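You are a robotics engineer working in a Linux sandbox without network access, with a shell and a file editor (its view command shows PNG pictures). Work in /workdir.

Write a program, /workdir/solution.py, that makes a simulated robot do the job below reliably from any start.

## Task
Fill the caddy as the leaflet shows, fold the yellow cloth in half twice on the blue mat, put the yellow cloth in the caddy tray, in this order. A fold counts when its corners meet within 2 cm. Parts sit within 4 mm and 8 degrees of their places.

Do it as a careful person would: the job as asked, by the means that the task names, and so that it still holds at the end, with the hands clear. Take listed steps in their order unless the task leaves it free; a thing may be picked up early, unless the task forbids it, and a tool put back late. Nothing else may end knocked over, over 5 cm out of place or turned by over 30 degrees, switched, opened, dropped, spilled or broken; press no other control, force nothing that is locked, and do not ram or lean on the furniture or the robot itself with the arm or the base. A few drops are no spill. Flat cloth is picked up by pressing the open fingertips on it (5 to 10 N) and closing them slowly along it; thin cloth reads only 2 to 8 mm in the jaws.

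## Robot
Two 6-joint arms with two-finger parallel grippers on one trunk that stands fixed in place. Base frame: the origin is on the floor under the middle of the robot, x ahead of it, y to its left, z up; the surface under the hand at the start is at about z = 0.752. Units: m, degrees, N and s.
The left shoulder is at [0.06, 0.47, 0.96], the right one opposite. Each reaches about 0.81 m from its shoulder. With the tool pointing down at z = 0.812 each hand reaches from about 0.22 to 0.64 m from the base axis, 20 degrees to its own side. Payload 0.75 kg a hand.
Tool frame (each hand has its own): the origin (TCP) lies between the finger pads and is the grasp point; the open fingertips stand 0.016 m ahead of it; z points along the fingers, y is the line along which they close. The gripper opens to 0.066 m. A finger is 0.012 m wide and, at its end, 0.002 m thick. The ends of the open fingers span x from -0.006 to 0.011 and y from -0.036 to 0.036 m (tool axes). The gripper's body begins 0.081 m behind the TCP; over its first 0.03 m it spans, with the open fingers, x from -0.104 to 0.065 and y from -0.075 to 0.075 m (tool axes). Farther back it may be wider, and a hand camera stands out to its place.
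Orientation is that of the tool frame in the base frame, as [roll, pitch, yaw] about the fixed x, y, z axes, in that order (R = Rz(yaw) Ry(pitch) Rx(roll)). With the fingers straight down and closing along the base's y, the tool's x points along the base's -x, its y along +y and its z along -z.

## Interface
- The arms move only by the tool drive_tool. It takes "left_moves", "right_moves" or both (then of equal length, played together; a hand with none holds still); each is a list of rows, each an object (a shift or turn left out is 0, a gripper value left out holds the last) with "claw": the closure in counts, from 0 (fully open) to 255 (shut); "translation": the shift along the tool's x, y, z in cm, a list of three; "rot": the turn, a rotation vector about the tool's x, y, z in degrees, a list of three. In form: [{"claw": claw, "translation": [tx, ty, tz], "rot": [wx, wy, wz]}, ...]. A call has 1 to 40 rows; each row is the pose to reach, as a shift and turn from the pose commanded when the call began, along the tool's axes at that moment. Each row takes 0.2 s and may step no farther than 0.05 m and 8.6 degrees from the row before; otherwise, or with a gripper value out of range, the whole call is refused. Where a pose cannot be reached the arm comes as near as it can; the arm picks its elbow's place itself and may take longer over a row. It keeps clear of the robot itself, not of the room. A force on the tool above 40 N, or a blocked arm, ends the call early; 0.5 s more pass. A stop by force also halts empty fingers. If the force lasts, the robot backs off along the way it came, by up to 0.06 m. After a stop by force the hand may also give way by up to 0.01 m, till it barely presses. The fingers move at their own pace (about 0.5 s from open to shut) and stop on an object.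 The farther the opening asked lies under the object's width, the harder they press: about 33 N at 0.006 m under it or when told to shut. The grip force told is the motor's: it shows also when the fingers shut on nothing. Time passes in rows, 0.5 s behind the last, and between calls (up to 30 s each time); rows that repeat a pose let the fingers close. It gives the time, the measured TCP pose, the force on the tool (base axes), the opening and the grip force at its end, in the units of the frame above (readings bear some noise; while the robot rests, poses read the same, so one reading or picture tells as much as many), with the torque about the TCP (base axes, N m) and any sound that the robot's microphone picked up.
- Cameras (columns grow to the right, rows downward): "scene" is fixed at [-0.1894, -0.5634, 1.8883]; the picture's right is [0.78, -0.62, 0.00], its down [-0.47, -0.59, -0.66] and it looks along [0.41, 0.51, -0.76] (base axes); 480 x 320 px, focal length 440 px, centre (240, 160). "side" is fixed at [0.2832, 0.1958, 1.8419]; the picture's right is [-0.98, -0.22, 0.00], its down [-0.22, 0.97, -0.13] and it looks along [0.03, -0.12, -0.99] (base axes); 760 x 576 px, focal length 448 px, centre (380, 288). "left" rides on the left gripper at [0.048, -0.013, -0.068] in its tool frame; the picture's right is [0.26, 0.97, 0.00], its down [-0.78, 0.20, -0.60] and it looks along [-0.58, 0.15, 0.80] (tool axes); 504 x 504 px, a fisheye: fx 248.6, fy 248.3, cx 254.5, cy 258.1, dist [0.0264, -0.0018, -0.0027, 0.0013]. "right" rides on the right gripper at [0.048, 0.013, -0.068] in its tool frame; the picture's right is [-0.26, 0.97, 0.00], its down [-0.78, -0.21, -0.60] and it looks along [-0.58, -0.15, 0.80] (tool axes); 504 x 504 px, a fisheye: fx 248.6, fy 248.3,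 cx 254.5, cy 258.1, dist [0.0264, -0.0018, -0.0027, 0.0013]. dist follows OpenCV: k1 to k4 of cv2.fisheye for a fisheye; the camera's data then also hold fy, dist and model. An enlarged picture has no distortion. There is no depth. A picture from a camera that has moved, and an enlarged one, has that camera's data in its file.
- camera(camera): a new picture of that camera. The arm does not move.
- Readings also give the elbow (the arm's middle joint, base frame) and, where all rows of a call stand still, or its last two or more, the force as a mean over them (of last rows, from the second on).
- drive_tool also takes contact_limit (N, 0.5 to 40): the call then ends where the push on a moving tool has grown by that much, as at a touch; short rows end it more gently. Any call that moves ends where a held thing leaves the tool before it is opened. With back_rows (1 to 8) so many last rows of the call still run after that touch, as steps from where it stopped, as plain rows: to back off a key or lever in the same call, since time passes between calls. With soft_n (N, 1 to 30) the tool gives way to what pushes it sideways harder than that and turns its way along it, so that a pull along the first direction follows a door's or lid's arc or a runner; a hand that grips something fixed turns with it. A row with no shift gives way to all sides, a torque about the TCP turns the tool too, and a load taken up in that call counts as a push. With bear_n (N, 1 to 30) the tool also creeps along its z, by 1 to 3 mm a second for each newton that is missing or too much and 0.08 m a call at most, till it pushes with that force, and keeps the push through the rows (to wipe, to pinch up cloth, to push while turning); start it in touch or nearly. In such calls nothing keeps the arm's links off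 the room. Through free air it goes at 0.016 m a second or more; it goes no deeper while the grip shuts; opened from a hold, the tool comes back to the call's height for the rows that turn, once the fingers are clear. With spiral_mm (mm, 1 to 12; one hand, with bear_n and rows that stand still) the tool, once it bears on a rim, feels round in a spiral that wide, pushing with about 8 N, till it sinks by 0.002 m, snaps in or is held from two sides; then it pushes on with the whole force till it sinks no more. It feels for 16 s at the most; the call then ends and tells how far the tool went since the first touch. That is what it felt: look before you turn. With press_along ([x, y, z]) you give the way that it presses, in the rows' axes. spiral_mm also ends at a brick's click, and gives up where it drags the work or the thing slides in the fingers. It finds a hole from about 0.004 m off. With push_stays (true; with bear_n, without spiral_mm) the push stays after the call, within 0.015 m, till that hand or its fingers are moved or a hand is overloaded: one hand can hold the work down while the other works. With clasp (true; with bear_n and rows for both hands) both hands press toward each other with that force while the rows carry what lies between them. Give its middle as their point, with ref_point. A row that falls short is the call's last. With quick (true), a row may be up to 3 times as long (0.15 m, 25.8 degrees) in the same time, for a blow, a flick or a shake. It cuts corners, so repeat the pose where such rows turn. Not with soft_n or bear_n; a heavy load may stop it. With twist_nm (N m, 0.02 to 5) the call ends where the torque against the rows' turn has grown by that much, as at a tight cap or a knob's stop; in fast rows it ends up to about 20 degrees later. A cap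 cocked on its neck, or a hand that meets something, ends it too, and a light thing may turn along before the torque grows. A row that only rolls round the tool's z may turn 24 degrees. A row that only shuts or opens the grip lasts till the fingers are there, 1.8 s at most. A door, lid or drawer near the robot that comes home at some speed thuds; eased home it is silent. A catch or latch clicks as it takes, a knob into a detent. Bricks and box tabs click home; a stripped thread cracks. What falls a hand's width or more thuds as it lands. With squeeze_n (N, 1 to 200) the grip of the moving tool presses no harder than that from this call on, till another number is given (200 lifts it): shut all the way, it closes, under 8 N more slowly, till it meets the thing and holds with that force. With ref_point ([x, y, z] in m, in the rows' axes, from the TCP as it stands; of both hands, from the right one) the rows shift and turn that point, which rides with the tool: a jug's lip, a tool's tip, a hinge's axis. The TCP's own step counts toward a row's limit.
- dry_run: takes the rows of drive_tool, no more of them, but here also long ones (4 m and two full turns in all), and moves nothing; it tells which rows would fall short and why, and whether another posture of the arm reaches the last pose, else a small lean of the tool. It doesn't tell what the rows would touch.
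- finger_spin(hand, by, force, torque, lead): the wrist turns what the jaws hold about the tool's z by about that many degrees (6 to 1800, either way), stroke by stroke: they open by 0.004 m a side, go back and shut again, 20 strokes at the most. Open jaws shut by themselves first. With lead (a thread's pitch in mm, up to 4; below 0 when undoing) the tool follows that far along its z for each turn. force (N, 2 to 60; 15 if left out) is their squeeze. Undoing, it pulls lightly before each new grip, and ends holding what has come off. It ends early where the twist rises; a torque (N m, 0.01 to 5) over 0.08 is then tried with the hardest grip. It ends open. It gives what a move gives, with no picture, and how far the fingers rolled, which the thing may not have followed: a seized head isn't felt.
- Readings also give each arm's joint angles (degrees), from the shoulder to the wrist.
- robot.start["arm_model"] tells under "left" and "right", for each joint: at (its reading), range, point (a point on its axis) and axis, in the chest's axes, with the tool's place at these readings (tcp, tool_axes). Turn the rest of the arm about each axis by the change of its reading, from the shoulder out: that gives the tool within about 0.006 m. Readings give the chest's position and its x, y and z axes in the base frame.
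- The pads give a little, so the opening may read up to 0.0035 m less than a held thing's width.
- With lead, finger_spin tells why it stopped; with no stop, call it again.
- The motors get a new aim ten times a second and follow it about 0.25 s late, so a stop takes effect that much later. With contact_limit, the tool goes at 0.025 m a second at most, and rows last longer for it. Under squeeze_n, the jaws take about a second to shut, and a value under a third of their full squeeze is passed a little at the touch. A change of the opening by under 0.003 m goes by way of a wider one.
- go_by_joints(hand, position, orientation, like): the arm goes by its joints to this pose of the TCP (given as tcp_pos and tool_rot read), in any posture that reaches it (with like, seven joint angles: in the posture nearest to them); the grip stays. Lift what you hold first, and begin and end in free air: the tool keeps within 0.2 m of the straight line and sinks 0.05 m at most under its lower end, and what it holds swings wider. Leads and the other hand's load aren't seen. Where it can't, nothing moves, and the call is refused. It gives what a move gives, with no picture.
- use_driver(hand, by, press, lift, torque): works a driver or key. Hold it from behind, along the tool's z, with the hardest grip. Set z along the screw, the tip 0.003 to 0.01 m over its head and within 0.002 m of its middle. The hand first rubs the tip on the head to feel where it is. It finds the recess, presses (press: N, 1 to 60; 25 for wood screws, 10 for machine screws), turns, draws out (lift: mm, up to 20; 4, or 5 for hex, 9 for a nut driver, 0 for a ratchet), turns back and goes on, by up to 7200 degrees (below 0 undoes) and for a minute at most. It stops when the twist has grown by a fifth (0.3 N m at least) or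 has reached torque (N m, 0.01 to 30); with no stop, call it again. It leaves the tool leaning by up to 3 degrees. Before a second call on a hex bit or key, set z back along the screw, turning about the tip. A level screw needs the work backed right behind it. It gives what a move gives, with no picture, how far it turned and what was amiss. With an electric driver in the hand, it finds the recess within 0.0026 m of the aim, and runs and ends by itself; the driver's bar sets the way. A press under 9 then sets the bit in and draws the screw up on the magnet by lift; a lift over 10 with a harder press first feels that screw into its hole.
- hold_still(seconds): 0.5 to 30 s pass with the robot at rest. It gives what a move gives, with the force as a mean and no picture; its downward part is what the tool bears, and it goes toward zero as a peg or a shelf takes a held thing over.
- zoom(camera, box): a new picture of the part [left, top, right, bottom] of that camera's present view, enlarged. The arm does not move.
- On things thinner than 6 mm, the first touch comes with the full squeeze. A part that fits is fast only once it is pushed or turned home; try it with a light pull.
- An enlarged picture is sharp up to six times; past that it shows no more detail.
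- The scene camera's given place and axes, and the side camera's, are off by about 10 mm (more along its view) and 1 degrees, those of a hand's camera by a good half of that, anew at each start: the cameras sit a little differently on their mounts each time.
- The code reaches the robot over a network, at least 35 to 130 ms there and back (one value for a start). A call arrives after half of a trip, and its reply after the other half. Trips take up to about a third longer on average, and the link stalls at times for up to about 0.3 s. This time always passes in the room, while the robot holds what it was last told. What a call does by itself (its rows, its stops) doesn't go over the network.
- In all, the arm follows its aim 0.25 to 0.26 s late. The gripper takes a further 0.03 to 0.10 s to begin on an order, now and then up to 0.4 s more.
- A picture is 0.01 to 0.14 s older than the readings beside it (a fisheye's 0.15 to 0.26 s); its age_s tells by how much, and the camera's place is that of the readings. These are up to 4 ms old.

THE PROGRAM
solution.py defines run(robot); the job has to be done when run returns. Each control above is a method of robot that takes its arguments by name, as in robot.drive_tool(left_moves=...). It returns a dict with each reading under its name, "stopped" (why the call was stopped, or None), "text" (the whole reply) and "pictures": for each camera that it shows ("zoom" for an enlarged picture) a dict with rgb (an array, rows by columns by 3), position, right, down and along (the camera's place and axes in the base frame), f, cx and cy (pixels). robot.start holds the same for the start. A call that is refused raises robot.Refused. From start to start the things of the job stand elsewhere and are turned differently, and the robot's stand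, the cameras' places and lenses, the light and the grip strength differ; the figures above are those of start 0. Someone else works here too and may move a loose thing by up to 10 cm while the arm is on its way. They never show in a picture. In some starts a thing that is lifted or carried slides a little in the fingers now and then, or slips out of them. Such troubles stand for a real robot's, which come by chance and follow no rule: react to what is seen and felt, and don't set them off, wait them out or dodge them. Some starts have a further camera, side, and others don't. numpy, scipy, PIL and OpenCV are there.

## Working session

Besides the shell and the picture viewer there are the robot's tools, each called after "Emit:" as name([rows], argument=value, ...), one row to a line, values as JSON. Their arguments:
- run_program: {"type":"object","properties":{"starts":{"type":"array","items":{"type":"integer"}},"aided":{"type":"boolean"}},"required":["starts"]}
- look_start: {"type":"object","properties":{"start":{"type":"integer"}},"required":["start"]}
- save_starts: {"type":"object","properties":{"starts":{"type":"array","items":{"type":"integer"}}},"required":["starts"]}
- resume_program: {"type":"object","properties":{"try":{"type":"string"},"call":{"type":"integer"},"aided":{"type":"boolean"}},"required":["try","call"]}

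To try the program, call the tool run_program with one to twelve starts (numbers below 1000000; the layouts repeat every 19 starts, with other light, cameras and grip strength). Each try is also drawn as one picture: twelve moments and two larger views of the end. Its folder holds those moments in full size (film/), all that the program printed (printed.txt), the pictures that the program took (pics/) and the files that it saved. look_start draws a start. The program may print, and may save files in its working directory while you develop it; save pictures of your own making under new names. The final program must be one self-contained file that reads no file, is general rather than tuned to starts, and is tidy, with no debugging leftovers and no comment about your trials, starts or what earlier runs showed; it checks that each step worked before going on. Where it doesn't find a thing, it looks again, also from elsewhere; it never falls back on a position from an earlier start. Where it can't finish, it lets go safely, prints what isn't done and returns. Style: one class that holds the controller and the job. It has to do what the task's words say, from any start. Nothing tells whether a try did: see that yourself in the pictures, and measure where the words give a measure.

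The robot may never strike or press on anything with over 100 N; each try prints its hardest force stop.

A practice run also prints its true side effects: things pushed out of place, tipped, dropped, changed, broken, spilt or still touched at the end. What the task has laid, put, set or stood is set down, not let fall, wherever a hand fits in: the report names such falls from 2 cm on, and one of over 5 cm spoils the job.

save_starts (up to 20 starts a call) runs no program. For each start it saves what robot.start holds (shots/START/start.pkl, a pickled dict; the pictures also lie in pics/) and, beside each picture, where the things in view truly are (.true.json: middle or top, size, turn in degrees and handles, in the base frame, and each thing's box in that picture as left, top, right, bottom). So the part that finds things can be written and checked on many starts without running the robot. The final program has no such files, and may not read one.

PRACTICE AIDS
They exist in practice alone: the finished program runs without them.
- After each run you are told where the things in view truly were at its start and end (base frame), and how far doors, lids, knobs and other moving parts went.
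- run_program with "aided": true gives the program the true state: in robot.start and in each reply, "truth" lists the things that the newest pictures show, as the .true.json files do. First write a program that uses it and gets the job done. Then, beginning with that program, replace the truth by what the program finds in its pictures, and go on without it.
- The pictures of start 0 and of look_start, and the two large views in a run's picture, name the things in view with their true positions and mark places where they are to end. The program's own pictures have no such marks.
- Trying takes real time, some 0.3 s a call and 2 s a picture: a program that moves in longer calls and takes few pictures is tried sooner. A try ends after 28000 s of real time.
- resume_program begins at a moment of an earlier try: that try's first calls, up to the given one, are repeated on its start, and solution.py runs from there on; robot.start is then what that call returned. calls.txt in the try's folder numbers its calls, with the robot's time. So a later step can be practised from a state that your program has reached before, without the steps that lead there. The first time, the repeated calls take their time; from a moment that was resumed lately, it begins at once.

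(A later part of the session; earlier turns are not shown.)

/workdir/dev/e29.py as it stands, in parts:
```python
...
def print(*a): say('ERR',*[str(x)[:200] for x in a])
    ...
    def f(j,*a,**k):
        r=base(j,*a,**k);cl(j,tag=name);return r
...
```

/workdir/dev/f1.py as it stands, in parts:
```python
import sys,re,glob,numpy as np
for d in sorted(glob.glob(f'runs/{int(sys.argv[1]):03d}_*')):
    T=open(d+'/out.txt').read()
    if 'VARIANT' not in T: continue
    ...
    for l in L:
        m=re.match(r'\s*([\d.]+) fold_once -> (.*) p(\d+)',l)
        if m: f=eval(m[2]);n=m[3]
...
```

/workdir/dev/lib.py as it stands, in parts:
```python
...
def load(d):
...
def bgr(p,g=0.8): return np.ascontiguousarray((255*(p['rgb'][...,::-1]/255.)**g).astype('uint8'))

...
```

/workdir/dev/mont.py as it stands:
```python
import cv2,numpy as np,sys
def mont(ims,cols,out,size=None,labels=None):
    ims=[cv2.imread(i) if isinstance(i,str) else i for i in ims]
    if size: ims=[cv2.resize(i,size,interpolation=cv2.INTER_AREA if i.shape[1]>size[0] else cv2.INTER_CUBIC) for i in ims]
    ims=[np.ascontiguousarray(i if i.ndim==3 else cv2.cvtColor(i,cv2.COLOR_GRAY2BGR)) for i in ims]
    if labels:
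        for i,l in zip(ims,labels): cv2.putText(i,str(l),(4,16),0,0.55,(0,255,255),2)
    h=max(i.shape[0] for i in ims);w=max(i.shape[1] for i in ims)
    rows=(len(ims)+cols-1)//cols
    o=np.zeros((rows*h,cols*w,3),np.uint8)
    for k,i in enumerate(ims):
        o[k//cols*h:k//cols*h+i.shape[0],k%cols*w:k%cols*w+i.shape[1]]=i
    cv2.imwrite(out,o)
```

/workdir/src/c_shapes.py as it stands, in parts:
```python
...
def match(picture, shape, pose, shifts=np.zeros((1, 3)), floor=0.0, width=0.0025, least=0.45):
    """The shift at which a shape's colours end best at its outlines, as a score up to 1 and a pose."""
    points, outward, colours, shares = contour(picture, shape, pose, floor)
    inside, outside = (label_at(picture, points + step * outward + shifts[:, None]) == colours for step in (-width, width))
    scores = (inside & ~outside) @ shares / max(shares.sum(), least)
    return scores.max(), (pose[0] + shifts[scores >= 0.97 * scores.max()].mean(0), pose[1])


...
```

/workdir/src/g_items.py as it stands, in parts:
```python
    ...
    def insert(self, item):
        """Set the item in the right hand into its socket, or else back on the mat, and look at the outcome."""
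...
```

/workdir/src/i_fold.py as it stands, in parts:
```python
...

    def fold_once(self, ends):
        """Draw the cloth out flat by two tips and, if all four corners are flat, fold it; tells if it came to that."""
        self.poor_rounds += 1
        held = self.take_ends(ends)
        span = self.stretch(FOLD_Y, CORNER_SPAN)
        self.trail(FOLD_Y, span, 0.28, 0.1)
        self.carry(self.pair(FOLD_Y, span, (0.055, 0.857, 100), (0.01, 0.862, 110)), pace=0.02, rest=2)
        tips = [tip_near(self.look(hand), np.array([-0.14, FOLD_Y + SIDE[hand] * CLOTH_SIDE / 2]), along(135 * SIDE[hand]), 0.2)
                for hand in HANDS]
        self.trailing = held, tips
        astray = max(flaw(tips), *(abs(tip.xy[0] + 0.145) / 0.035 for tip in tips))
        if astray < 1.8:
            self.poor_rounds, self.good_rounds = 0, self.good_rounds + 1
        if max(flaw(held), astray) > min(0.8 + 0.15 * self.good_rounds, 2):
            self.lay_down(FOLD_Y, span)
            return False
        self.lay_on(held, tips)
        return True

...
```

Emit:
run_program(starts=[133,134,136,137,138,139,140,142,143,144,145,151], aided=true)

```text
start 133: the program ran to its end; ended at 19 s after 12 calls; force stops 0; side effects: none; picture: runs/039_start133/film.png
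truly, at the start (base frame, m): screen mist bottle middle [0.328, 0.282, 0.806], turned -40.0 degrees; dusting brush middle [0.457, 0.287, 0.796], turned 64.0 degrees; swab box middle [0.379, 0.444, 0.79], turned 41.0 degrees; lens pen middle [0.291, 0.385, 0.796], turned -103.0 degrees; dropper bottle middle [0.282, 0.342, 0.793], turned -98.0 degrees; yellow cloth middle [0.582, 0.351, 0.767], its own corners [[0.47, 0.416, 0.751], [0.478, 0.311, 0.751], [0.663, 0.248, 0.751], [0.667, 0.454, 0.751]], 38% lying open; blue mat top [0.47, 0.04, 0.752], turned -90.0 degrees; caddy tray top [0.405, -0.27, 0.754], turned -90.0 degrees; cleaning caddy middle [0.433, -0.27, 0.767], turned -90.0 degrees
truly, at the end (base frame, m): screen mist bottle middle [0.328, 0.282, 0.806], turned -40.0 degrees; dusting brush middle [0.457, 0.287, 0.796], turned 64.0 degrees; swab box middle [0.379, 0.444, 0.79], turned 41.0 degrees; lens pen middle [0.291, 0.385, 0.796], turned -103.0 degrees; dropper bottle middle [0.282, 0.342, 0.793], turned -98.0 degrees; yellow cloth middle [0.582, 0.351, 0.767], its own corners [[0.47, 0.416, 0.751], [0.478, 0.311, 0.751], [0.663, 0.248, 0.751], [0.667, 0.454, 0.751]], 38% lying open; blue mat top [0.47, 0.04, 0.752], turned -90.0 degrees; caddy tray top [0.405, -0.27, 0.754], turned -90.0 degrees; cleaning caddy middle [0.433, -0.27, 0.767], turned -90.0 degrees

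start 134: the program ran to its end; ended at 944 s after 539 calls; force stops 0; side effects: none; picture: runs/039_start134/film.png
truly, at the start (base frame, m): screen mist bottle middle [0.451, 0.296, 0.806], turned -11.0 degrees; dusting brush middle [0.399, 0.148, 0.798], turned -103.0 degrees; swab box middle [0.361, 0.344, 0.79], turned 110.0 degrees; lens pen middle [0.292, 0.3, 0.796], turned -77.0 degrees; dropper bottle middle [0.359, 0.263, 0.793], turned -81.0 degrees; yellow cloth middle [0.555, 0.356, 0.767], its own corners [[0.454, 0.421, 0.751], [0.464, 0.313, 0.751], [0.621, 0.26, 0.751], [0.624, 0.382, 0.805]], 30% lying open; blue mat top [0.47, 0.04, 0.752], turned -90.0 degrees; caddy tray top [0.405, -0.27, 0.754], turned -90.0 degrees; cleaning caddy middle [0.433, -0.27, 0.767], turned -90.0 degrees
truly, at the end (base frame, m): screen mist bottle middle [0.534, -0.194, 0.81], turned -70.0 degrees; dusting brush middle [0.533, -0.234, 0.801], turned -117.0 degrees; swab box middle [0.533, -0.268, 0.817], turned 90.0 degrees; lens pen middle [0.533, -0.315, 0.8], turned -76.0 degrees; dropper bottle middle [0.533, -0.352, 0.797], turned -95.0 degrees; yellow cloth middle [0.395, -0.263, 0.759], its own corners [[0.325, -0.198, 0.758], [0.322, -0.197, 0.759], [0.325, -0.198, 0.761], [0.327, -0.196, 0.755]], 26% lying open; blue mat top [0.47, 0.04, 0.752], turned -90.0 degrees; caddy tray top [0.405, -0.271, 0.754], turned -90.0 degrees; cleaning caddy middle [0.433, -0.271, 0.767], turned -90.0 degrees

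start 136: the program ran to its end; ended at 938 s after 536 calls; force stops 0; side effects: none; picture: runs/039_start136/film.png
truly, at the start (base frame, m): screen mist bottle middle [0.319, 0.275, 0.806], turned 108.0 degrees; dusting brush middle [0.279, 0.461, 0.796], turned -12.0 degrees; swab box middle [0.307, 0.341, 0.79], turned 126.0 degrees; lens pen middle [0.364, 0.424, 0.796], turned -70.0 degrees; dropper bottle middle [0.374, 0.321, 0.793], turned -69.0 degrees; yellow cloth middle [0.585, 0.385, 0.767], its own corners [[0.476, 0.425, 0.757], [0.505, 0.346, 0.751], [0.647, 0.308, 0.751], [0.627, 0.471, 0.769]], 32% lying open; blue mat top [0.47, 0.04, 0.752], turned -90.0 degrees; caddy tray top [0.405, -0.27, 0.754], turned -90.0 degrees; cleaning caddy middle [0.433, -0.27, 0.767], turned -90.0 degrees
truly, at the end (base frame, m): screen mist bottle middle [0.534, -0.194, 0.81], turned 63.0 degrees; dusting brush middle [0.533, -0.237, 0.8], turned -74.0 degrees; swab box middle [0.532, -0.279, 0.794], turned 90.0 degrees; lens pen middle [0.532, -0.315, 0.8], turned -83.0 degrees; dropper bottle middle [0.532, -0.349, 0.797], turned -96.0 degrees; yellow cloth middle [0.401, -0.256, 0.759], its own corners [[0.336, -0.179, 0.755], [0.34, -0.21, 0.777], [0.328, -0.183, 0.766], [0.343, -0.191, 0.756]], 27% lying open; blue mat top [0.47, 0.04, 0.752], turned -90.0 degrees; caddy tray top [0.405, -0.27, 0.754], turned -90.0 degrees; cleaning caddy middle [0.433, -0.27, 0.767], turned -90.0 degrees

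start 137: the program ran to its end; ended at 810 s after 459 calls; force stops 0; side effects: none; picture: runs/039_start137/film.png
truly, at the start (base frame, m): screen mist bottle middle [0.397, 0.139, 0.808], turned -129.0 degrees; dusting brush middle [0.408, 0.43, 0.796], turned 9.0 degrees; swab box middle [0.342, 0.28, 0.79], turned -170.0 degrees; lens pen middle [0.348, 0.427, 0.796], turned -99.0 degrees; dropper bottle middle [0.309, 0.351, 0.793], turned 77.0 degrees; yellow cloth middle [0.568, 0.377, 0.768], its own corners [[0.455, 0.386, 0.757], [0.493, 0.346, 0.751], [0.642, 0.327, 0.751], [0.588, 0.479, 0.774]], 28% lying open; blue mat top [0.47, 0.04, 0.752], turned -90.0 degrees; caddy tray top [0.405, -0.27, 0.754], turned -90.0 degrees; cleaning caddy middle [0.433, -0.27, 0.767], turned -90.0 degrees
truly, at the end (base frame, m): screen mist bottle middle [0.533, -0.194, 0.81], turned -173.0 degrees; dusting brush middle [0.532, -0.238, 0.8], turned -52.0 degrees; swab box middle [0.533, -0.279, 0.794], turned 90.0 degrees; lens pen middle [0.533, -0.315, 0.8], turned -110.0 degrees; dropper bottle middle [0.532, -0.35, 0.797], turned 65.0 degrees; yellow cloth middle [0.412, -0.263, 0.759], its own corners [[0.363, -0.189, 0.757], [0.353, -0.207, 0.764], [0.323, -0.193, 0.755], [0.346, -0.188, 0.755]], 29% lying open; blue mat top [0.47, 0.04, 0.752], turned -90.0 degrees; caddy tray top [0.405, -0.27, 0.754], turned -90.0 degrees; cleaning caddy middle [0.433, -0.27, 0.767], turned -90.0 degrees

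start 138: the program ran to its end; ended at 844 s after 466 calls; force stops 0; side effects: none; picture: runs/039_start138/film.png
truly, at the start (base frame, m): screen mist bottle middle [0.352, 0.346, 0.806], turned 40.0 degrees; dusting brush middle [0.432, 0.201, 0.798], turned 20.0 degrees; swab box middle [0.32, 0.443, 0.79], turned 56.0 degrees; lens pen middle [0.459, 0.452, 0.796], turned -94.0 degrees; dropper bottle middle [0.412, 0.281, 0.793], turned 120.0 degrees; yellow cloth middle [0.546, 0.358, 0.771], its own corners [[0.448, 0.422, 0.761], [0.464, 0.307, 0.751], [0.607, 0.245, 0.751], [0.543, 0.381, 0.806]], 27% lying open; blue mat top [0.47, 0.04, 0.752], turned -90.0 degrees; caddy tray top [0.405, -0.27, 0.754], turned -90.0 degrees; cleaning caddy middle [0.433, -0.27, 0.767], turned -90.0 degrees
truly, at the end (base frame, m): screen mist bottle middle [0.532, -0.194, 0.81], turned -27.0 degrees; dusting brush middle [0.532, -0.238, 0.8], turned -11.0 degrees; swab box middle [0.531, -0.279, 0.794], turned 0.0 degrees; lens pen middle [0.531, -0.316, 0.8], turned -122.0 degrees; dropper bottle middle [0.53, -0.35, 0.797], turned 88.0 degrees; yellow cloth middle [0.393, -0.25, 0.76], its own corners [[0.318, -0.183, 0.762], [0.323, -0.219, 0.771], [0.315, -0.186, 0.756], [0.31, -0.19, 0.755]], 27% lying open; blue mat top [0.47, 0.04, 0.752], turned -90.0 degrees; caddy tray top [0.404, -0.27, 0.754], turned -90.0 degrees; cleaning caddy middle [0.432, -0.27, 0.767], turned -90.0 degrees

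start 139: the program ran to its end; ended at 712 s after 396 calls; force stops 0; side effects: none; picture: runs/039_start139/film.png
truly, at the start (base frame, m): screen mist bottle middle [0.437, 0.314, 0.806], turned 14.0 degrees; dusting brush middle [0.35, 0.344, 0.796], turned 71.0 degrees; swab box middle [0.427, 0.429, 0.79], turned -172.0 degrees; lens pen middle [0.49, 0.274, 0.796], turned -92.0 degrees; dropper bottle middle [0.278, 0.436, 0.793], turned -10.0 degrees; yellow cloth middle [0.563, 0.367, 0.765], its own corners [[0.469, 0.422, 0.751], [0.485, 0.322, 0.751], [0.628, 0.254, 0.751], [0.522, 0.437, 0.754]], 27% lying open; blue mat top [0.47, 0.04, 0.752], turned -90.0 degrees; caddy tray top [0.405, -0.27, 0.754], turned -90.0 degrees; cleaning caddy middle [0.433, -0.27, 0.767], turned -90.0 degrees
truly, at the end (base frame, m): screen mist bottle middle [0.532, -0.194, 0.81], turned -47.0 degrees; dusting brush middle [0.533, -0.237, 0.8], turned 39.0 degrees; swab box middle [0.532, -0.279, 0.794], turned 90.0 degrees; lens pen middle [0.533, -0.315, 0.8], turned -91.0 degrees; dropper bottle middle [0.532, -0.349, 0.797], turned -25.0 degrees; yellow cloth middle [0.4, -0.263, 0.758], its own corners [[0.329, -0.2, 0.755], [0.328, -0.195, 0.764], [0.326, -0.195, 0.759], [0.34, -0.21, 0.756]], 26% lying open; blue mat top [0.47, 0.04, 0.752], turned -90.0 degrees; caddy tray top [0.405, -0.27, 0.754], turned -90.0 degrees; cleaning caddy middle [0.433, -0.27, 0.767], turned -90.0 degrees

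start 140: the program ran to its end; ended at 847 s after 447 calls; force stops 0; side effects: none; picture: runs/039_start140/film.png
truly, at the start (base frame, m): screen mist bottle middle [0.328, 0.137, 0.808], turned -43.0 degrees; dusting brush middle [0.274, 0.294, 0.796], turned -72.0 degrees; swab box middle [0.334, 0.259, 0.79], turned -111.0 degrees; lens pen middle [0.464, 0.374, 0.796], turned -89.0 degrees; dropper bottle middle [0.396, 0.298, 0.793], turned 156.0 degrees; yellow cloth middle [0.565, 0.364, 0.767], its own corners [[0.459, 0.415, 0.759], [0.502, 0.349, 0.751], [0.641, 0.293, 0.751], [0.637, 0.472, 0.751]], 27% lying open; blue mat top [0.47, 0.04, 0.752], turned -90.0 degrees; caddy tray top [0.405, -0.27, 0.754], turned -90.0 degrees; cleaning caddy middle [0.433, -0.27, 0.767], turned -90.0 degrees
truly, at the end (base frame, m): screen mist bottle middle [0.532, -0.194, 0.81], turned -75.0 degrees; dusting brush middle [0.534, -0.238, 0.8], turned -88.0 degrees; swab box middle [0.532, -0.279, 0.794], turned 180.0 degrees; lens pen middle [0.533, -0.315, 0.8], turned -105.0 degrees; dropper bottle middle [0.532, -0.35, 0.797], turned 126.0 degrees; yellow cloth middle [0.405, -0.265, 0.758], its own corners [[0.339, -0.18, 0.755], [0.346, -0.183, 0.764], [0.338, -0.206, 0.755], [0.349, -0.219, 0.756]], 28% lying open; blue mat top [0.47, 0.04, 0.752], turned -90.0 degrees; caddy tray top [0.405, -0.27, 0.754], turned -90.0 degrees; cleaning caddy middle [0.433, -0.27, 0.767], turned -90.0 degrees

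start 142: the program ran to its end; ended at 917 s after 491 calls; force stops 0; side effects: none; picture: runs/039_start142/film.png
truly, at the start (base frame, m): screen mist bottle middle [0.329, 0.314, 0.806], turned 25.0 degrees; dusting brush middle [0.288, 0.4, 0.796], turned -148.0 degrees; swab box middle [0.272, 0.264, 0.79], turned 23.0 degrees; lens pen middle [0.276, 0.343, 0.796], turned -79.0 degrees; dropper bottle middle [0.355, 0.259, 0.793], turned 159.0 degrees; yellow cloth middle [0.568, 0.346, 0.768], its own corners [[0.46, 0.405, 0.753], [0.487, 0.303, 0.751], [0.605, 0.237, 0.751], [0.634, 0.371, 0.788]], 29% lying open; blue mat top [0.47, 0.04, 0.752], turned -90.0 degrees; caddy tray top [0.405, -0.27, 0.754], turned -90.0 degrees; cleaning caddy middle [0.433, -0.27, 0.767], turned -90.0 degrees
truly, at the end (base frame, m): screen mist bottle middle [0.533, -0.194, 0.81], turned -21.0 degrees; dusting brush middle [0.533, -0.237, 0.8], turned -148.0 degrees; swab box middle [0.534, -0.278, 0.794], turned -1.0 degrees; lens pen middle [0.533, -0.316, 0.8], turned -79.0 degrees; dropper bottle middle [0.533, -0.35, 0.797], turned 160.0 degrees; yellow cloth middle [0.351, 0.118, 0.765], its own corners [[0.376, 0.141, 0.759], [0.205, 0.077, 0.705], [0.447, 0.062, 0.793], [0.421, 0.212, 0.753]], 34% lying open; blue mat top [0.47, 0.04, 0.752], turned -90.0 degrees; caddy tray top [0.405, -0.27, 0.754], turned -90.0 degrees; cleaning caddy middle [0.433, -0.27, 0.767], turned -90.0 degrees

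start 143: the program ran to its end; ended at 699 s after 411 calls; force stops 0; side effects: none; picture: runs/039_start143/film.png
truly, at the start (base frame, m): screen mist bottle middle [0.403, 0.139, 0.808], turned -21.0 degrees; dusting brush middle [0.421, 0.327, 0.796], turned 44.0 degrees; swab box middle [0.335, 0.204, 0.792], turned -7.0 degrees; lens pen middle [0.331, 0.379, 0.796], turned -97.0 degrees; dropper bottle middle [0.283, 0.397, 0.793], turned 42.0 degrees; yellow cloth middle [0.555, 0.401, 0.768], its own corners [[0.439, 0.462, 0.751], [0.469, 0.364, 0.751], [0.645, 0.336, 0.751], [0.609, 0.493, 0.751]], 33% lying open; blue mat top [0.47, 0.09, 0.752], turned -90.0 degrees; caddy tray top [0.405, -0.22, 0.754], turned -90.0 degrees; cleaning caddy middle [0.433, -0.22, 0.767], turned -90.0 degrees
truly, at the end (base frame, m): screen mist bottle middle [0.532, -0.144, 0.81], turned -69.0 degrees; dusting brush middle [0.532, -0.187, 0.8], turned -3.0 degrees; swab box middle [0.532, -0.229, 0.794], turned -90.0 degrees; lens pen middle [0.533, -0.265, 0.8], turned -110.0 degrees; dropper bottle middle [0.533, -0.301, 0.797], turned 28.0 degrees; yellow cloth middle [0.399, -0.219, 0.758], its own corners [[0.338, -0.164, 0.755], [0.326, -0.141, 0.758], [0.328, -0.132, 0.755], [0.337, -0.157, 0.756]], 30% lying open; blue mat top [0.47, 0.09, 0.752], turned -90.0 degrees; caddy tray top [0.405, -0.221, 0.754], turned -90.0 degrees; cleaning caddy middle [0.433, -0.221, 0.767], turned -90.0 degrees

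start 144: the program ran to its end; ended at 642 s after 369 calls; force stops 0; side effects: none; picture: runs/039_start144/film.png
truly, at the start (base frame, m): screen mist bottle middle [0.392, 0.364, 0.806], turned -75.0 degrees; dusting brush middle [0.398, 0.25, 0.796], turned 111.0 degrees; swab box middle [0.37, 0.425, 0.79], turned -139.0 degrees; lens pen middle [0.278, 0.266, 0.796], turned -86.0 degrees; dropper bottle middle [0.353, 0.07, 0.795], turned -131.0 degrees; yellow cloth middle [0.509, 0.315, 0.771], its own corners [[0.427, 0.397, 0.751], [0.447, 0.278, 0.751], [0.562, 0.233, 0.751], [0.518, 0.426, 0.756]], 24% lying open; blue mat top [0.42, -0.01, 0.752], turned -90.0 degrees; caddy tray top [0.355, -0.32, 0.754], turned -90.0 degrees; cleaning caddy middle [0.383, -0.32, 0.767], turned -90.0 degrees
truly, at the end (base frame, m): screen mist bottle middle [0.481, -0.244, 0.81], turned -136.0 degrees; dusting brush middle [0.483, -0.286, 0.8], turned 81.0 degrees; swab box middle [0.483, -0.329, 0.794], turned 179.0 degrees; lens pen middle [0.483, -0.366, 0.8], turned -72.0 degrees; dropper bottle middle [0.482, -0.401, 0.797], turned -160.0 degrees; yellow cloth middle [0.339, -0.304, 0.759], its own corners [[0.261, -0.24, 0.755], [0.266, -0.276, 0.766], [0.26, -0.238, 0.765], [0.262, -0.241, 0.756]], 27% lying open; blue mat top [0.42, -0.01, 0.752], turned -90.0 degrees; caddy tray top [0.355, -0.32, 0.754], turned -90.0 degrees; cleaning caddy middle [0.383, -0.32, 0.767], turned -90.0 degrees

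start 145: the program ran to its end; ended at 710 s after 407 calls; force stops 0; side effects: none; picture: runs/039_start145/film.png
truly, at the start (base frame, m): screen mist bottle middle [0.416, 0.317, 0.806], turned -24.0 degrees; dusting brush middle [0.297, 0.366, 0.796], turned 112.0 degrees; swab box middle [0.29, 0.263, 0.79], turned 45.0 degrees; lens pen middle [0.397, 0.414, 0.796], turned -84.0 degrees; dropper bottle middle [0.339, 0.253, 0.793], turned -88.0 degrees; yellow cloth middle [0.555, 0.346, 0.768], its own corners [[0.446, 0.407, 0.751], [0.489, 0.307, 0.751], [0.615, 0.236, 0.751], [0.535, 0.402, 0.789]], 30% lying open; blue mat top [0.47, 0.04, 0.752], turned -90.0 degrees; caddy tray top [0.405, -0.27, 0.754], turned -90.0 degrees; cleaning caddy middle [0.433, -0.27, 0.767], turned -90.0 degrees
truly, at the end (base frame, m): screen mist bottle middle [0.533, -0.193, 0.81], turned -85.0 degrees; dusting brush middle [0.533, -0.237, 0.8], turned 101.0 degrees; swab box middle [0.534, -0.278, 0.794], turned 1.0 degrees; lens pen middle [0.533, -0.315, 0.8], turned -98.0 degrees; dropper bottle middle [0.533, -0.351, 0.797], turned -79.0 degrees; yellow cloth middle [0.398, -0.259, 0.76], its own corners [[0.321, -0.187, 0.756], [0.322, -0.188, 0.763], [0.335, -0.21, 0.764], [0.339, -0.181, 0.755]], 28% lying open; blue mat top [0.47, 0.04, 0.752], turned -90.0 degrees; caddy tray top [0.405, -0.27, 0.754], turned -90.0 degrees; cleaning caddy middle [0.433, -0.27, 0.767], turned -90.0 degrees

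start 151: the program ran to its end; ended at 802 s after 412 calls; force stops 0; side effects: wc cloth is still touched; picture: runs/039_start151/film.png
truly, at the start (base frame, m): screen mist bottle middle [0.467, 0.236, 0.808], turned 46.0 degrees; dusting brush middle [0.317, 0.398, 0.796], turned 86.0 degrees; swab box middle [0.29, 0.506, 0.79], turned 117.0 degrees; lens pen middle [0.34, 0.5, 0.796], turned -83.0 degrees; dropper bottle middle [0.372, 0.375, 0.793], turned -39.0 degrees; yellow cloth middle [0.508, 0.421, 0.769], its own corners [[0.396, 0.459, 0.757], [0.432, 0.383, 0.751], [0.561, 0.335, 0.751], [0.571, 0.525, 0.751]], 34% lying open; blue mat top [0.42, 0.09, 0.752], turned -90.0 degrees; caddy tray top [0.355, -0.22, 0.754], turned -90.0 degrees; cleaning caddy middle [0.383, -0.22, 0.767], turned -90.0 degrees
truly, at the end (base frame, m): screen mist bottle middle [0.483, -0.144, 0.81], turned -1.0 degrees; dusting brush middle [0.483, -0.187, 0.8], turned 35.0 degrees; swab box middle [0.482, -0.229, 0.794], turned 0.0 degrees; lens pen middle [0.483, -0.265, 0.8], turned -110.0 degrees; dropper bottle middle [0.482, -0.301, 0.797], turned -85.0 degrees; yellow cloth middle [0.345, 0.169, 0.772], its own corners [[0.376, 0.128, 0.753], [0.405, 0.153, 0.753], [0.317, 0.213, 0.753], [0.256, 0.267, 0.769]], 34% lying open; blue mat top [0.42, 0.09, 0.752], turned -90.0 degrees; caddy tray top [0.355, -0.22, 0.754], turned -90.0 degrees; cleaning caddy middle [0.383, -0.22, 0.767], turned -90.0 degrees
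```

```bash
cd /workdir
cat > dev/c.py <<'E'
import sys,re,glob,numpy as np
# c.py run : corners relative to the bottom one, in stacking order, after each step of the last fold attempt
for d in sorted(glob.glob(f'runs/{int(sys.argv[1]):03d}_*')):
    T=open(d+'/out.txt').read()
    if 'VARIANT' not in T or (len(sys.argv)>2 and d.split('start')[1] not in sys.argv[2].split(',')): continue
    L=T.split('VARIANT')[1].split('\n');print('==',*L[0].split()[:1],*L[0].split()[2:]);f=None;o=None
    f2=lambda v:'(%d,%d,%d)'%tuple(v)
    for l in L:
        m=re.match(r'\s*([\d.]+) fold_once -> (.*) p(\d+)',l)
        if m: f=eval(m[2]);o=None
        if l.startswith('ERR') and o is not None: print('  !',l[4:50])
        if l.startswith('  cloth') and f and f[0]:
            C=np.array(eval(l[l.index('[['):l.index(']]')+2]));t=l.split()[1]
            if t=='fold_once':
                k=np.argsort(C[:,1]);R=k[:2][np.argsort(C[k[:2],2])];Lf=k[2:][np.argsort(C[k[2:],2])];o=[Lf[0],Lf[1],R[1],R[0]];print(' ',end='')
            if t[0]=='_' and len(sys.argv)<4: continue
            if abs(C[o[0],1]-C[o[3],1])>150: print('',t[:6],'L',f2(C[o[1]]-C[o[0]]),'R',f2(C[o[2]]-C[o[3]]),end=';' if t=='fold_once' else '\n')
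            else: print('   %-6s'%t[:6],*[f2(C[k]-C[o[0]]) for k in o[1:]],'max',int(np.linalg.norm(C[:,None]-C,axis=-1).max()))
E
python3 dev/c.py 39 | grep -v "   end"; tail -8 runs/039_start133/out.txt | cut -c1-200
```

```text
== 134 0 0.06 0.012 0.815
  fold_o L (4,-8,3) R (-6,13,19); pat L (4,-6,2) R (-16,-1,4)
 fold_a L (-54,-93,-1) R (48,165,3)
  fold_o L (0,1,14) R (2,2,13); pat L (-7,7,15) R (1,0,10)
   fold_a (-2,0,7) (1,21,0) (4,-13,10) max 35
   pat    (-1,1,4) (1,22,0) (3,-14,8) max 36
   stow   (-2,-2,3) (-5,-1,5) (0,-2,7) max 7
   pat    (-2,-2,3) (-5,-1,4) (-2,-2,6) max 6
== 136 0 0.048 0 0.8
  fold_o L (5,-6,2) R (2,7,23); pat L (5,-6,2) R (-10,1,5)
   fold_a (3,-8,1) (-6,-6,14) (14,-15,26) max 33
   pat    (6,-10,1) (-9,-2,9) (5,-8,23) max 24
   stow   (5,-8,1) (-6,-5,15) (7,-31,23) max 39
   pat    (7,-12,1) (-8,-4,11) (4,-31,22) max 38
== 137 0.03 0.048 0 0.815
  fold_o L (-1,2,3) R (-5,4,6); pat L (-8,-5,-2) R (-9,0,3)
   fold_a (-11,-7,-4) (-36,1,3) (-5,1,11) max 36
   pat    (-8,-10,0) (-41,3,-2) (-7,0,11) max 41
   stow   (-17,1,-2) (-40,-4,-2) (-10,-18,7) max 40
   pat    (-17,1,-2) (-40,-4,-2) (-10,-18,7) max 40
== 138 0 0.06 0 0.815
  fold_o L (1,-8,2) R (-11,1,4); pat L (0,-8,2) R (-12,0,1)
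   fold_a (-4,-7,-2) (4,3,7) (16,-20,24) max 35
   pat    (-7,-4,-1) (3,4,5) (3,-8,11) max 16
   stow   (-5,-4,-1) (3,3,6) (9,-33,15) max 37
   pat    (-5,-4,-1) (3,3,6) (8,-33,15) max 37
== 139 0.03 0.06 0 0.8
  fold_o L (6,-7,2) R (-2,3,11); pat L (5,-8,2) R (-5,-2,9)
   fold_a (4,-8,1) (-4,16,8) (0,15,15) max 27
   pat    (7,-9,1) (-6,19,0) (-5,19,4) max 30
   stow   (11,-10,1) (-3,6,4) (0,5,10) max 21
   pat    (11,-10,1) (-3,5,4) (-1,5,9) max 20
== 140 0 0.048 0.012 0.8
  fold_o L (8,-7,2) R (5,6,14); pat L (10,-7,2) R (-6,-5,12)
   fold_a (9,-7,1) (-6,33,1) (11,-7,28) max 51
   pat    (12,-9,1) (-6,34,0) (6,21,17) max 46
   stow   (10,-8,1) (2,26,4) (18,14,24) max 35
   pat    (11,-13,1) (1,26,0) (8,23,9) max 40
== 142 0 0.06 0.012 0.815
  fold_o L (-4,-16,17) R (-2,2,13); pat L (-11,-13,8) R (-4,-2,11)
  ! the cloth is not where it was
   put_cl (-39,-120,7) (52,22,0) (-24,-103,4) max 168
  ! the hands would meet
   put_cl (-96,-66,7) (6,-74,2) (-73,-65,6) max 116
   spread (22,10,7) (160,38,-6) (103,90,-9) max 164
   draw_o (-59,-111,19) (-209,-263,4) (-204,-96,10) max 335
   spread (-59,-111,19) (-209,-263,4) (-204,-96,10) max 335
  ! the hands would meet
   put_cl (-45,-71,6) (-216,-135,-48) (26,-150,40) max 259
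== 143 0.03 0.06 0.012 0.8
  fold_o L (-3,-4,11) R (-9,-4,7); pat L (-7,-4,9) R (-10,-5,4)
   fold_a (-4,11,1) (-14,35,0) (-15,28,2) max 37
   pat    (-4,11,1) (-14,35,0) (-17,29,2) max 37
   stow   (-1,7,1) (-10,32,0) (-12,23,3) max 33
   pat    (-1,7,1) (-10,32,0) (-12,23,3) max 33
== 144 0 0.048 0 0.8
  fold_o L (3,-2,2) R (-7,6,15); pat L (2,-1,2) R (-11,3,10)
   fold_a (1,-5,1) (-1,-2,13) (15,-11,17) max 25
  ! the hands would meet
   put_cl (1,-5,1) (-1,-2,13) (15,-11,17) max 25
   pat    (1,-4,1) (-4,2,12) (10,-8,15) max 19
   stow   (4,-3,1) (0,2,14) (5,-36,12) max 38
   pat    (1,-1,1) (-1,2,10) (5,-36,11) max 38
== 145 0.03 0.048 0 0.815
  fold_o L (-10,-5,10) R (2,3,0); pat L (-15,-6,7) R (5,6,-1)
   fold_a (-16,-4,1) (-8,-20,12) (-17,-7,8) max 24
   pat    (-16,-4,1) (-10,-17,10) (-17,-7,8) max 22
   stow   (-16,-5,1) (-3,-29,9) (-15,-7,9) max 30
   pat    (-18,-6,1) (-4,-29,9) (-17,-7,8) max 30
== 151 0.03 0.06 0.012 0.8
                                                    ~~~~~~~~~~^^^
  File "solution.py", line 1770, in experiment
    j.get_ready();j.fill_caddy();j.park(*HANDS);j.checkpoint('filled');j.dump();os.rename('log.pkl','items.pkl');del j.pics[:]
    ~~~~~~~~~~~^^
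  File "solution.py", line 885, in get_ready
    raise RuntimeError(f"the {hand} fingertips were not found in the hand's camera")
RuntimeError: the left fingertips were not found in the hand's camera
```

```bash
cd /workdir && cat > dev/pk.py <<'E'
from lib import *
import re
# pk.py run size starts tags nth cam(0 left,1 right)  -> peeks of the last fold (nth=-2) or stow (nth=-1)
r,S,starts,tags,nth,cams=int(sys.argv[1]),int(sys.argv[2]),sys.argv[3].split(','),sys.argv[4],int(sys.argv[5]),sys.argv[6];ims=[];lab=[]
for s in starts:
    d=f'runs/{r:03d}_start{s}';L=pickle.load(open(d+'/log.pkl','rb'))['pics'];T=open(d+'/out.txt').read()
    for c in cams:
      for t in tags:
        i=int(re.findall(r'peek %s -> 0 p(\d+)'%t,T)[nth])+int(c);im=bgr(L[i])
        g=cv2.cvtColor(im,cv2.COLOR_BGR2LAB);g[...,0]=cv2.createCLAHE(2,(2,2)).apply(g[...,0]);im=cv2.cvtColor(g,cv2.COLOR_LAB2BGR)
        if c=='0': im=im[::-1,::-1]
        else: im=im[20:340,92:412]
        ims.append(cv2.resize(im,(S,S),interpolation=cv2.INTER_AREA));lab.append(f'{s}/{t}{i}')
mont(ims,min(len(ims),1600//S),'v/a.png',labels=lab)
E
python3 dev/pk.py 39 400 144,138,143 abcd -2 0
```

```text
(no output)
```

View /workdir/v/a.png

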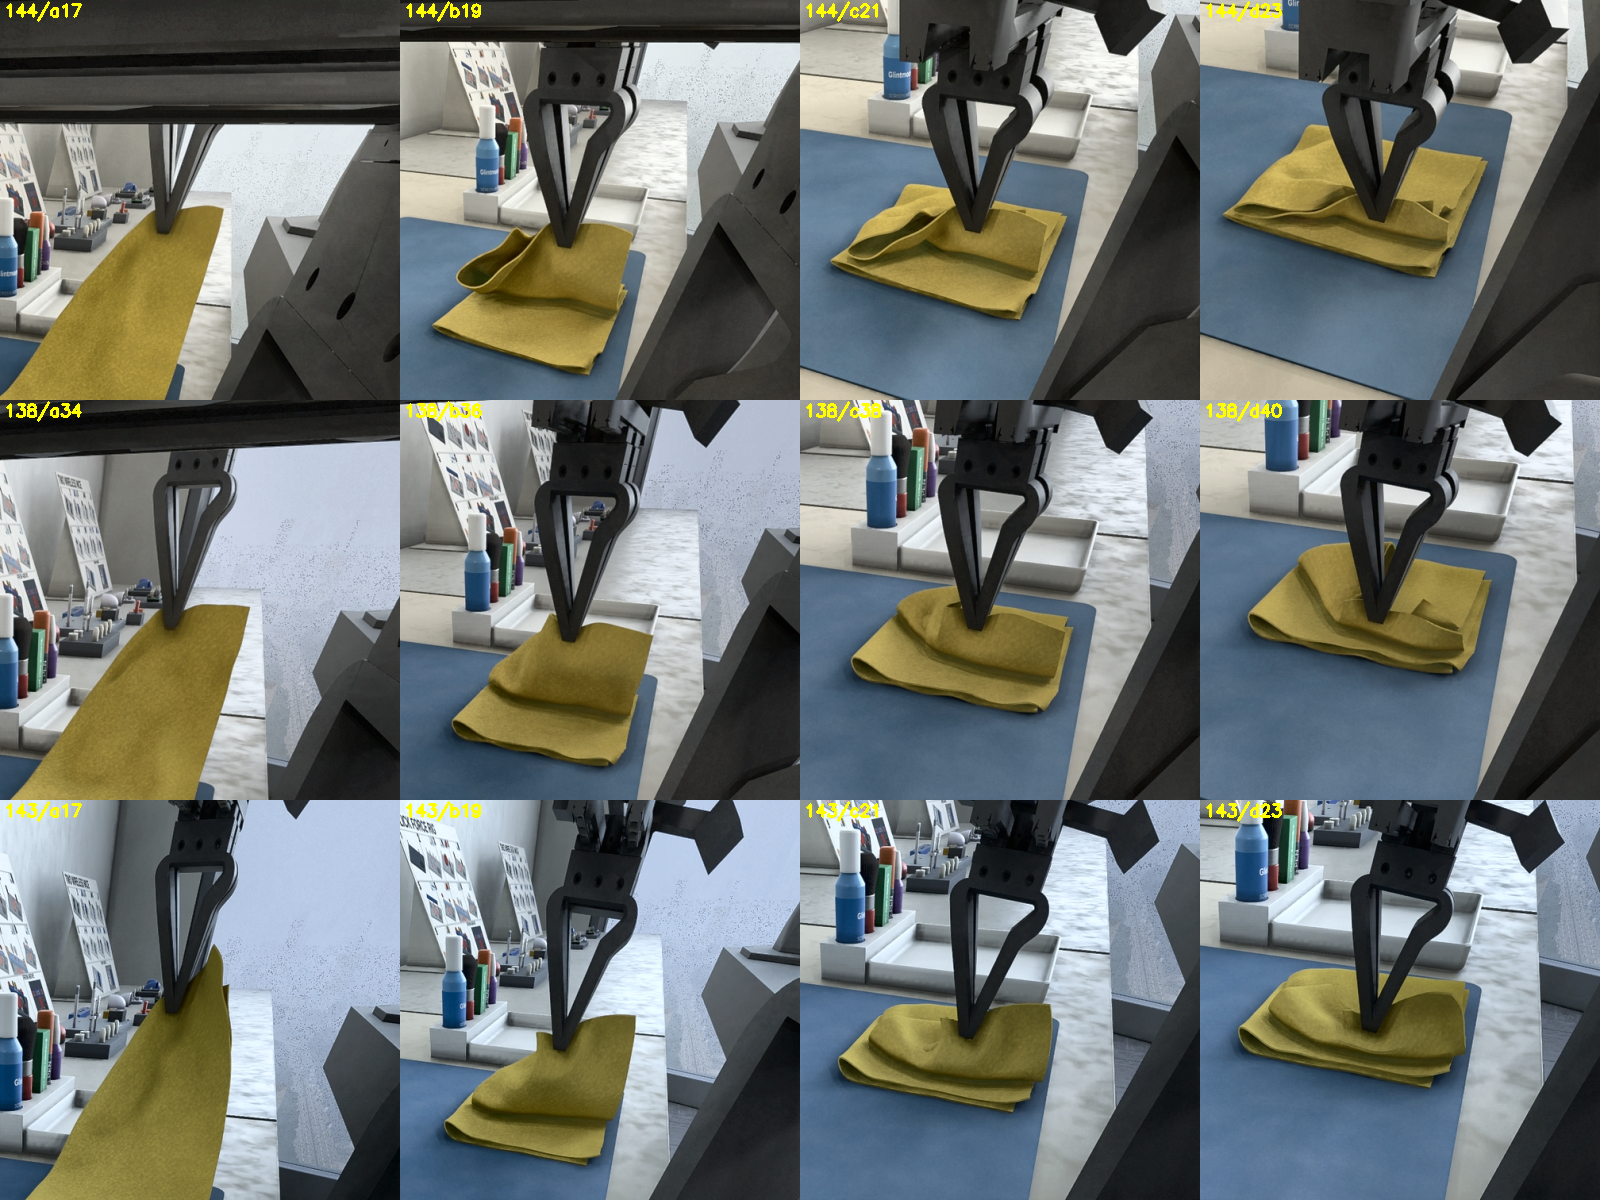

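```bash
cd /workdir && python3 - <<'E'
import sys;sys.path.insert(0,'dev')
from lib import *
import re
ims=[];lab=[]
for s in (134,136,137,138,139,140,143,144,145):
    d=f'runs/039_start{s}';L=pickle.load(open(d+'/log.pkl','rb'))['pics'];T=open(d+'/out.txt').read()
    I=[int(i) for i in re.findall(r'folded -> .* p(\d+)',T)][-2:]
    for i in I:
        im=bgr(L[i+1]);g=cv2.cvtColor(im,cv2.COLOR_BGR2LAB);g[...,0]=cv2.createCLAHE(3,(3,3)).apply(g[...,0]);im=cv2.cvtColor(g,cv2.COLOR_LAB2BGR)
        ims.append(cv2.resize(im[30:470,30:470],(266,266),interpolation=cv2.INTER_AREA));lab.append(f'{s}/{i+1}')
mont(ims,6,'v/a.png',labels=lab)
E
cp v/a.png v/b.png; python3 dev/pk.py 39 400 144,138 abcd -1 0
```

```text
(no output)
```

View /workdir/v/b.png

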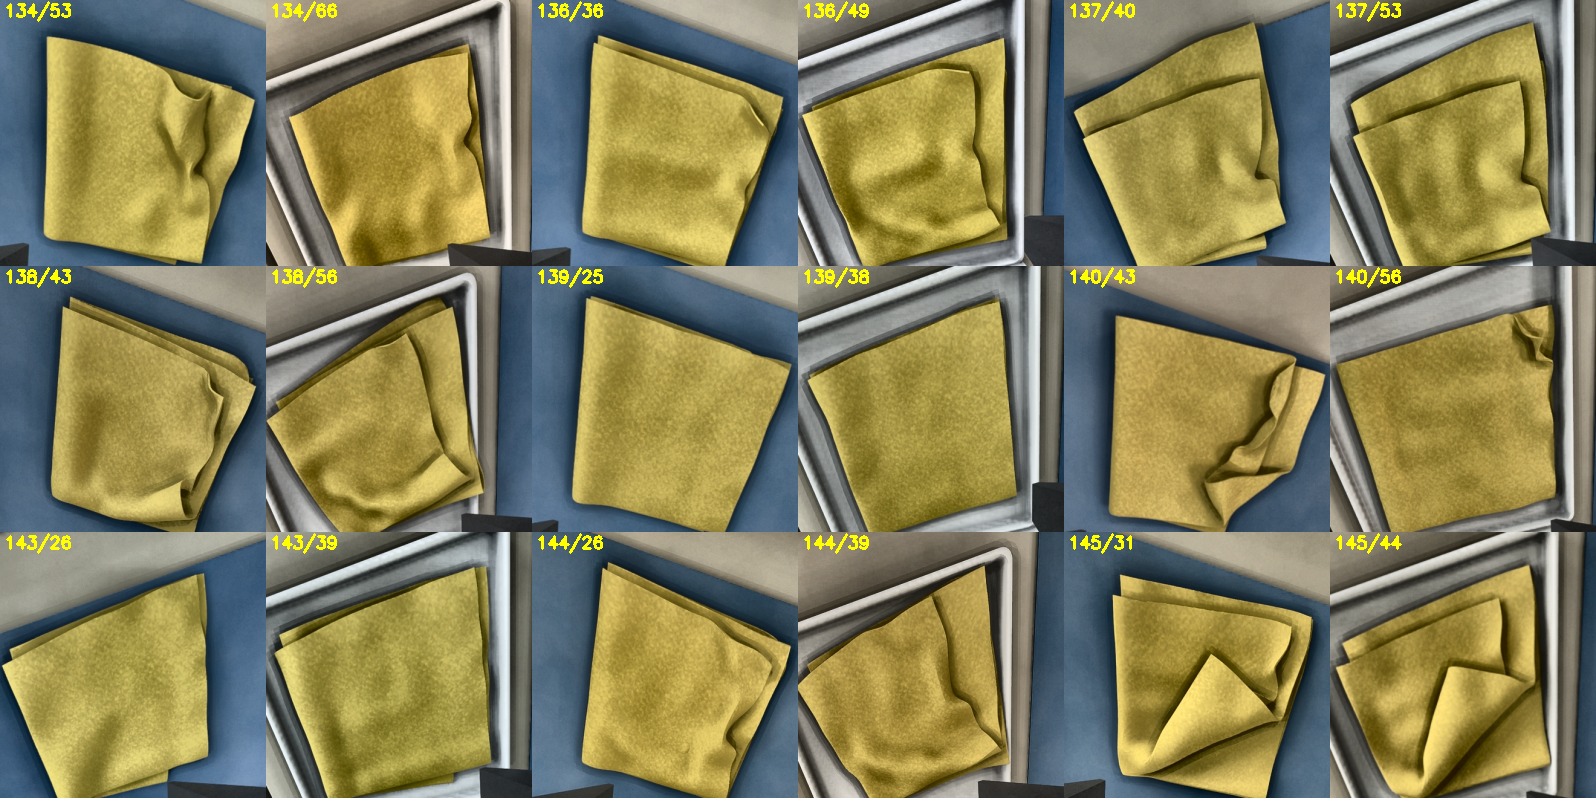

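View /workdir/v/a.png

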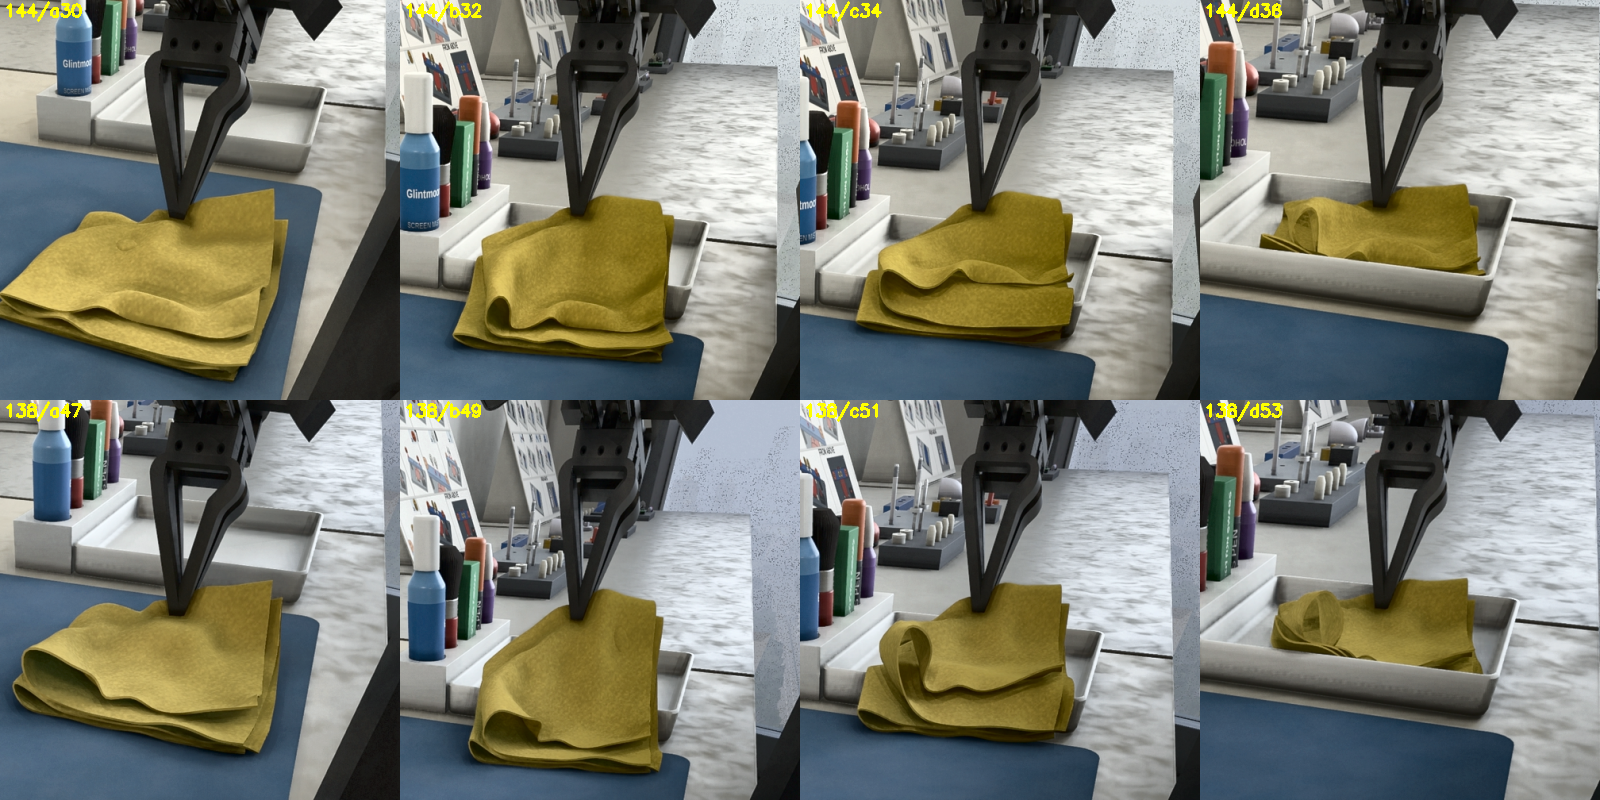

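```bash
cd /workdir && for s in 134 136 137 138 139 140 143 144 145; do echo -n "$s gaps "; grep "scoop right" runs/039_start$s/out.txt | tail -2 | awk '{printf "%s ", $(NF-2)}'; python3 dev/c.py 39 $s 1 | tail -9 | head -6 | awk '{printf "%s %s%s | ", $1,$3,$4}'; echo; done; python3 - <<'E'
import sys;sys.path.insert(0,'dev')
from lib import *
import re
ims=[];lab=[]
for s in (134,136,138,139,143,144):
    d=f'runs/039_start{s}';L=pickle.load(open(d+'/log.pkl','rb'))['pics'];T=open(d+'/out.txt').read()
    for t in 'ab':
        i=int(re.findall(r'peek %s -> 0 p(\d+)'%t,T)[-1])+1
        im=bgr(L[i]);g=cv2.cvtColor(im,cv2.COLOR_BGR2LAB);g[...,0]=cv2.createCLAHE(3,(3,3)).apply(g[...,0]);im=cv2.cvtColor(g,cv2.COLOR_LAB2BGR)
        ims.append(cv2.resize(im[90:330,140:380],(390,390),interpolation=cv2.INTER_CUBIC));lab.append(f'{s}/{t}')
mont(ims,4,'v/a.png',labels=lab)
E
```

```text
134 gaps 0.0025, 0.0028, fold_a (1,21,0)(4,-13,10) | pat (1,22,0)(3,-14,8) | _a (-6,7,6)(1,-28,9) | _b (-5,2,6)(-1,-31,10) | _c (-6,-4,6)(0,-4,9) | _d (-4,-1,5)(1,-3,7) | 
136 gaps 0.0027, 0.0017, fold_a (-6,-6,14)(14,-15,26) | pat (-9,-2,9)(5,-8,23) | _a (-8,-3,12)(4,-22,22) | _b (-7,-5,13)(8,-28,21) | _c (-8,-2,18)(8,-37,31) | _d (-6,-5,14)(7,-32,23) | 
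137 gaps 0.0028, 0.0079, fold_a (-36,1,3)(-5,1,11) | pat (-41,3,-2)(-7,0,11) | _a (-40,-4,-5)(-8,-12,9) | _b (-41,-5,-1)(-8,-16,7) | _c (-41,-7,3)(-9,-22,14) | _d (-40,-5,-2)(-10,-20,8) | 
138 gaps 0.0027, 0.0019, fold_a (4,3,7)(16,-20,24) | pat (3,4,5)(3,-8,11) | _a (2,3,5)(1,-25,12) | _b (2,4,6)(8,-28,13) | _c (2,4,3)(9,-29,31) | _d (3,3,6)(9,-34,15) | 
139 gaps 0.0028, 0.0044, fold_a (-4,16,8)(0,15,15) | pat (-6,19,0)(-5,19,4) | _a (-7,11,2)(-5,9,8) | _b (-3,7,4)(-1,5,10) | _c (-2,4,9)(1,1,14) | _d (-4,5,5)(-1,4,10) | 
140 gaps 0.0027, 0.0037, fold_a (-6,33,1)(11,-7,28) | pat (-6,34,0)(6,21,17) | _a (-4,29,0)(9,16,18) | _b (0,29,0)(12,14,18) | _c (1,20,-17)(16,19,9) | _d (2,26,4)(19,13,24) | 
143 gaps 0.0021, 0.0037, fold_a (-14,35,0)(-15,28,2) | pat (-14,35,0)(-17,29,2) | _a (-15,34,0)(-16,24,2) | _b (-12,34,0)(-14,24,2) | _c (-12,28,-7)(-12,24,5) | _d (-10,33,0)(-11,24,3) | 
144 gaps 0.003, 0.0021, put_cl (-1,-2,13)(15,-11,17) | pat (-4,2,12)(10,-8,15) | _a (-4,2,12)(-2,-26,13) | _b (-3,1,12)(7,-33,13) | _c (-3,8,11)(5,-31,28) | _d (0,2,14)(6,-36,12) | 
145 gaps 0.0025, 0.0017, fold_a (-8,-20,12)(-17,-7,8) | pat (-10,-17,10)(-17,-7,8) | _a (-9,-25,8)(-17,-8,8) | _b (-5,-27,6)(-17,-8,8) | _c (-5,-26,23)(-17,-2,26) | _d (-4,-29,9)(-16,-6,9) | 
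```

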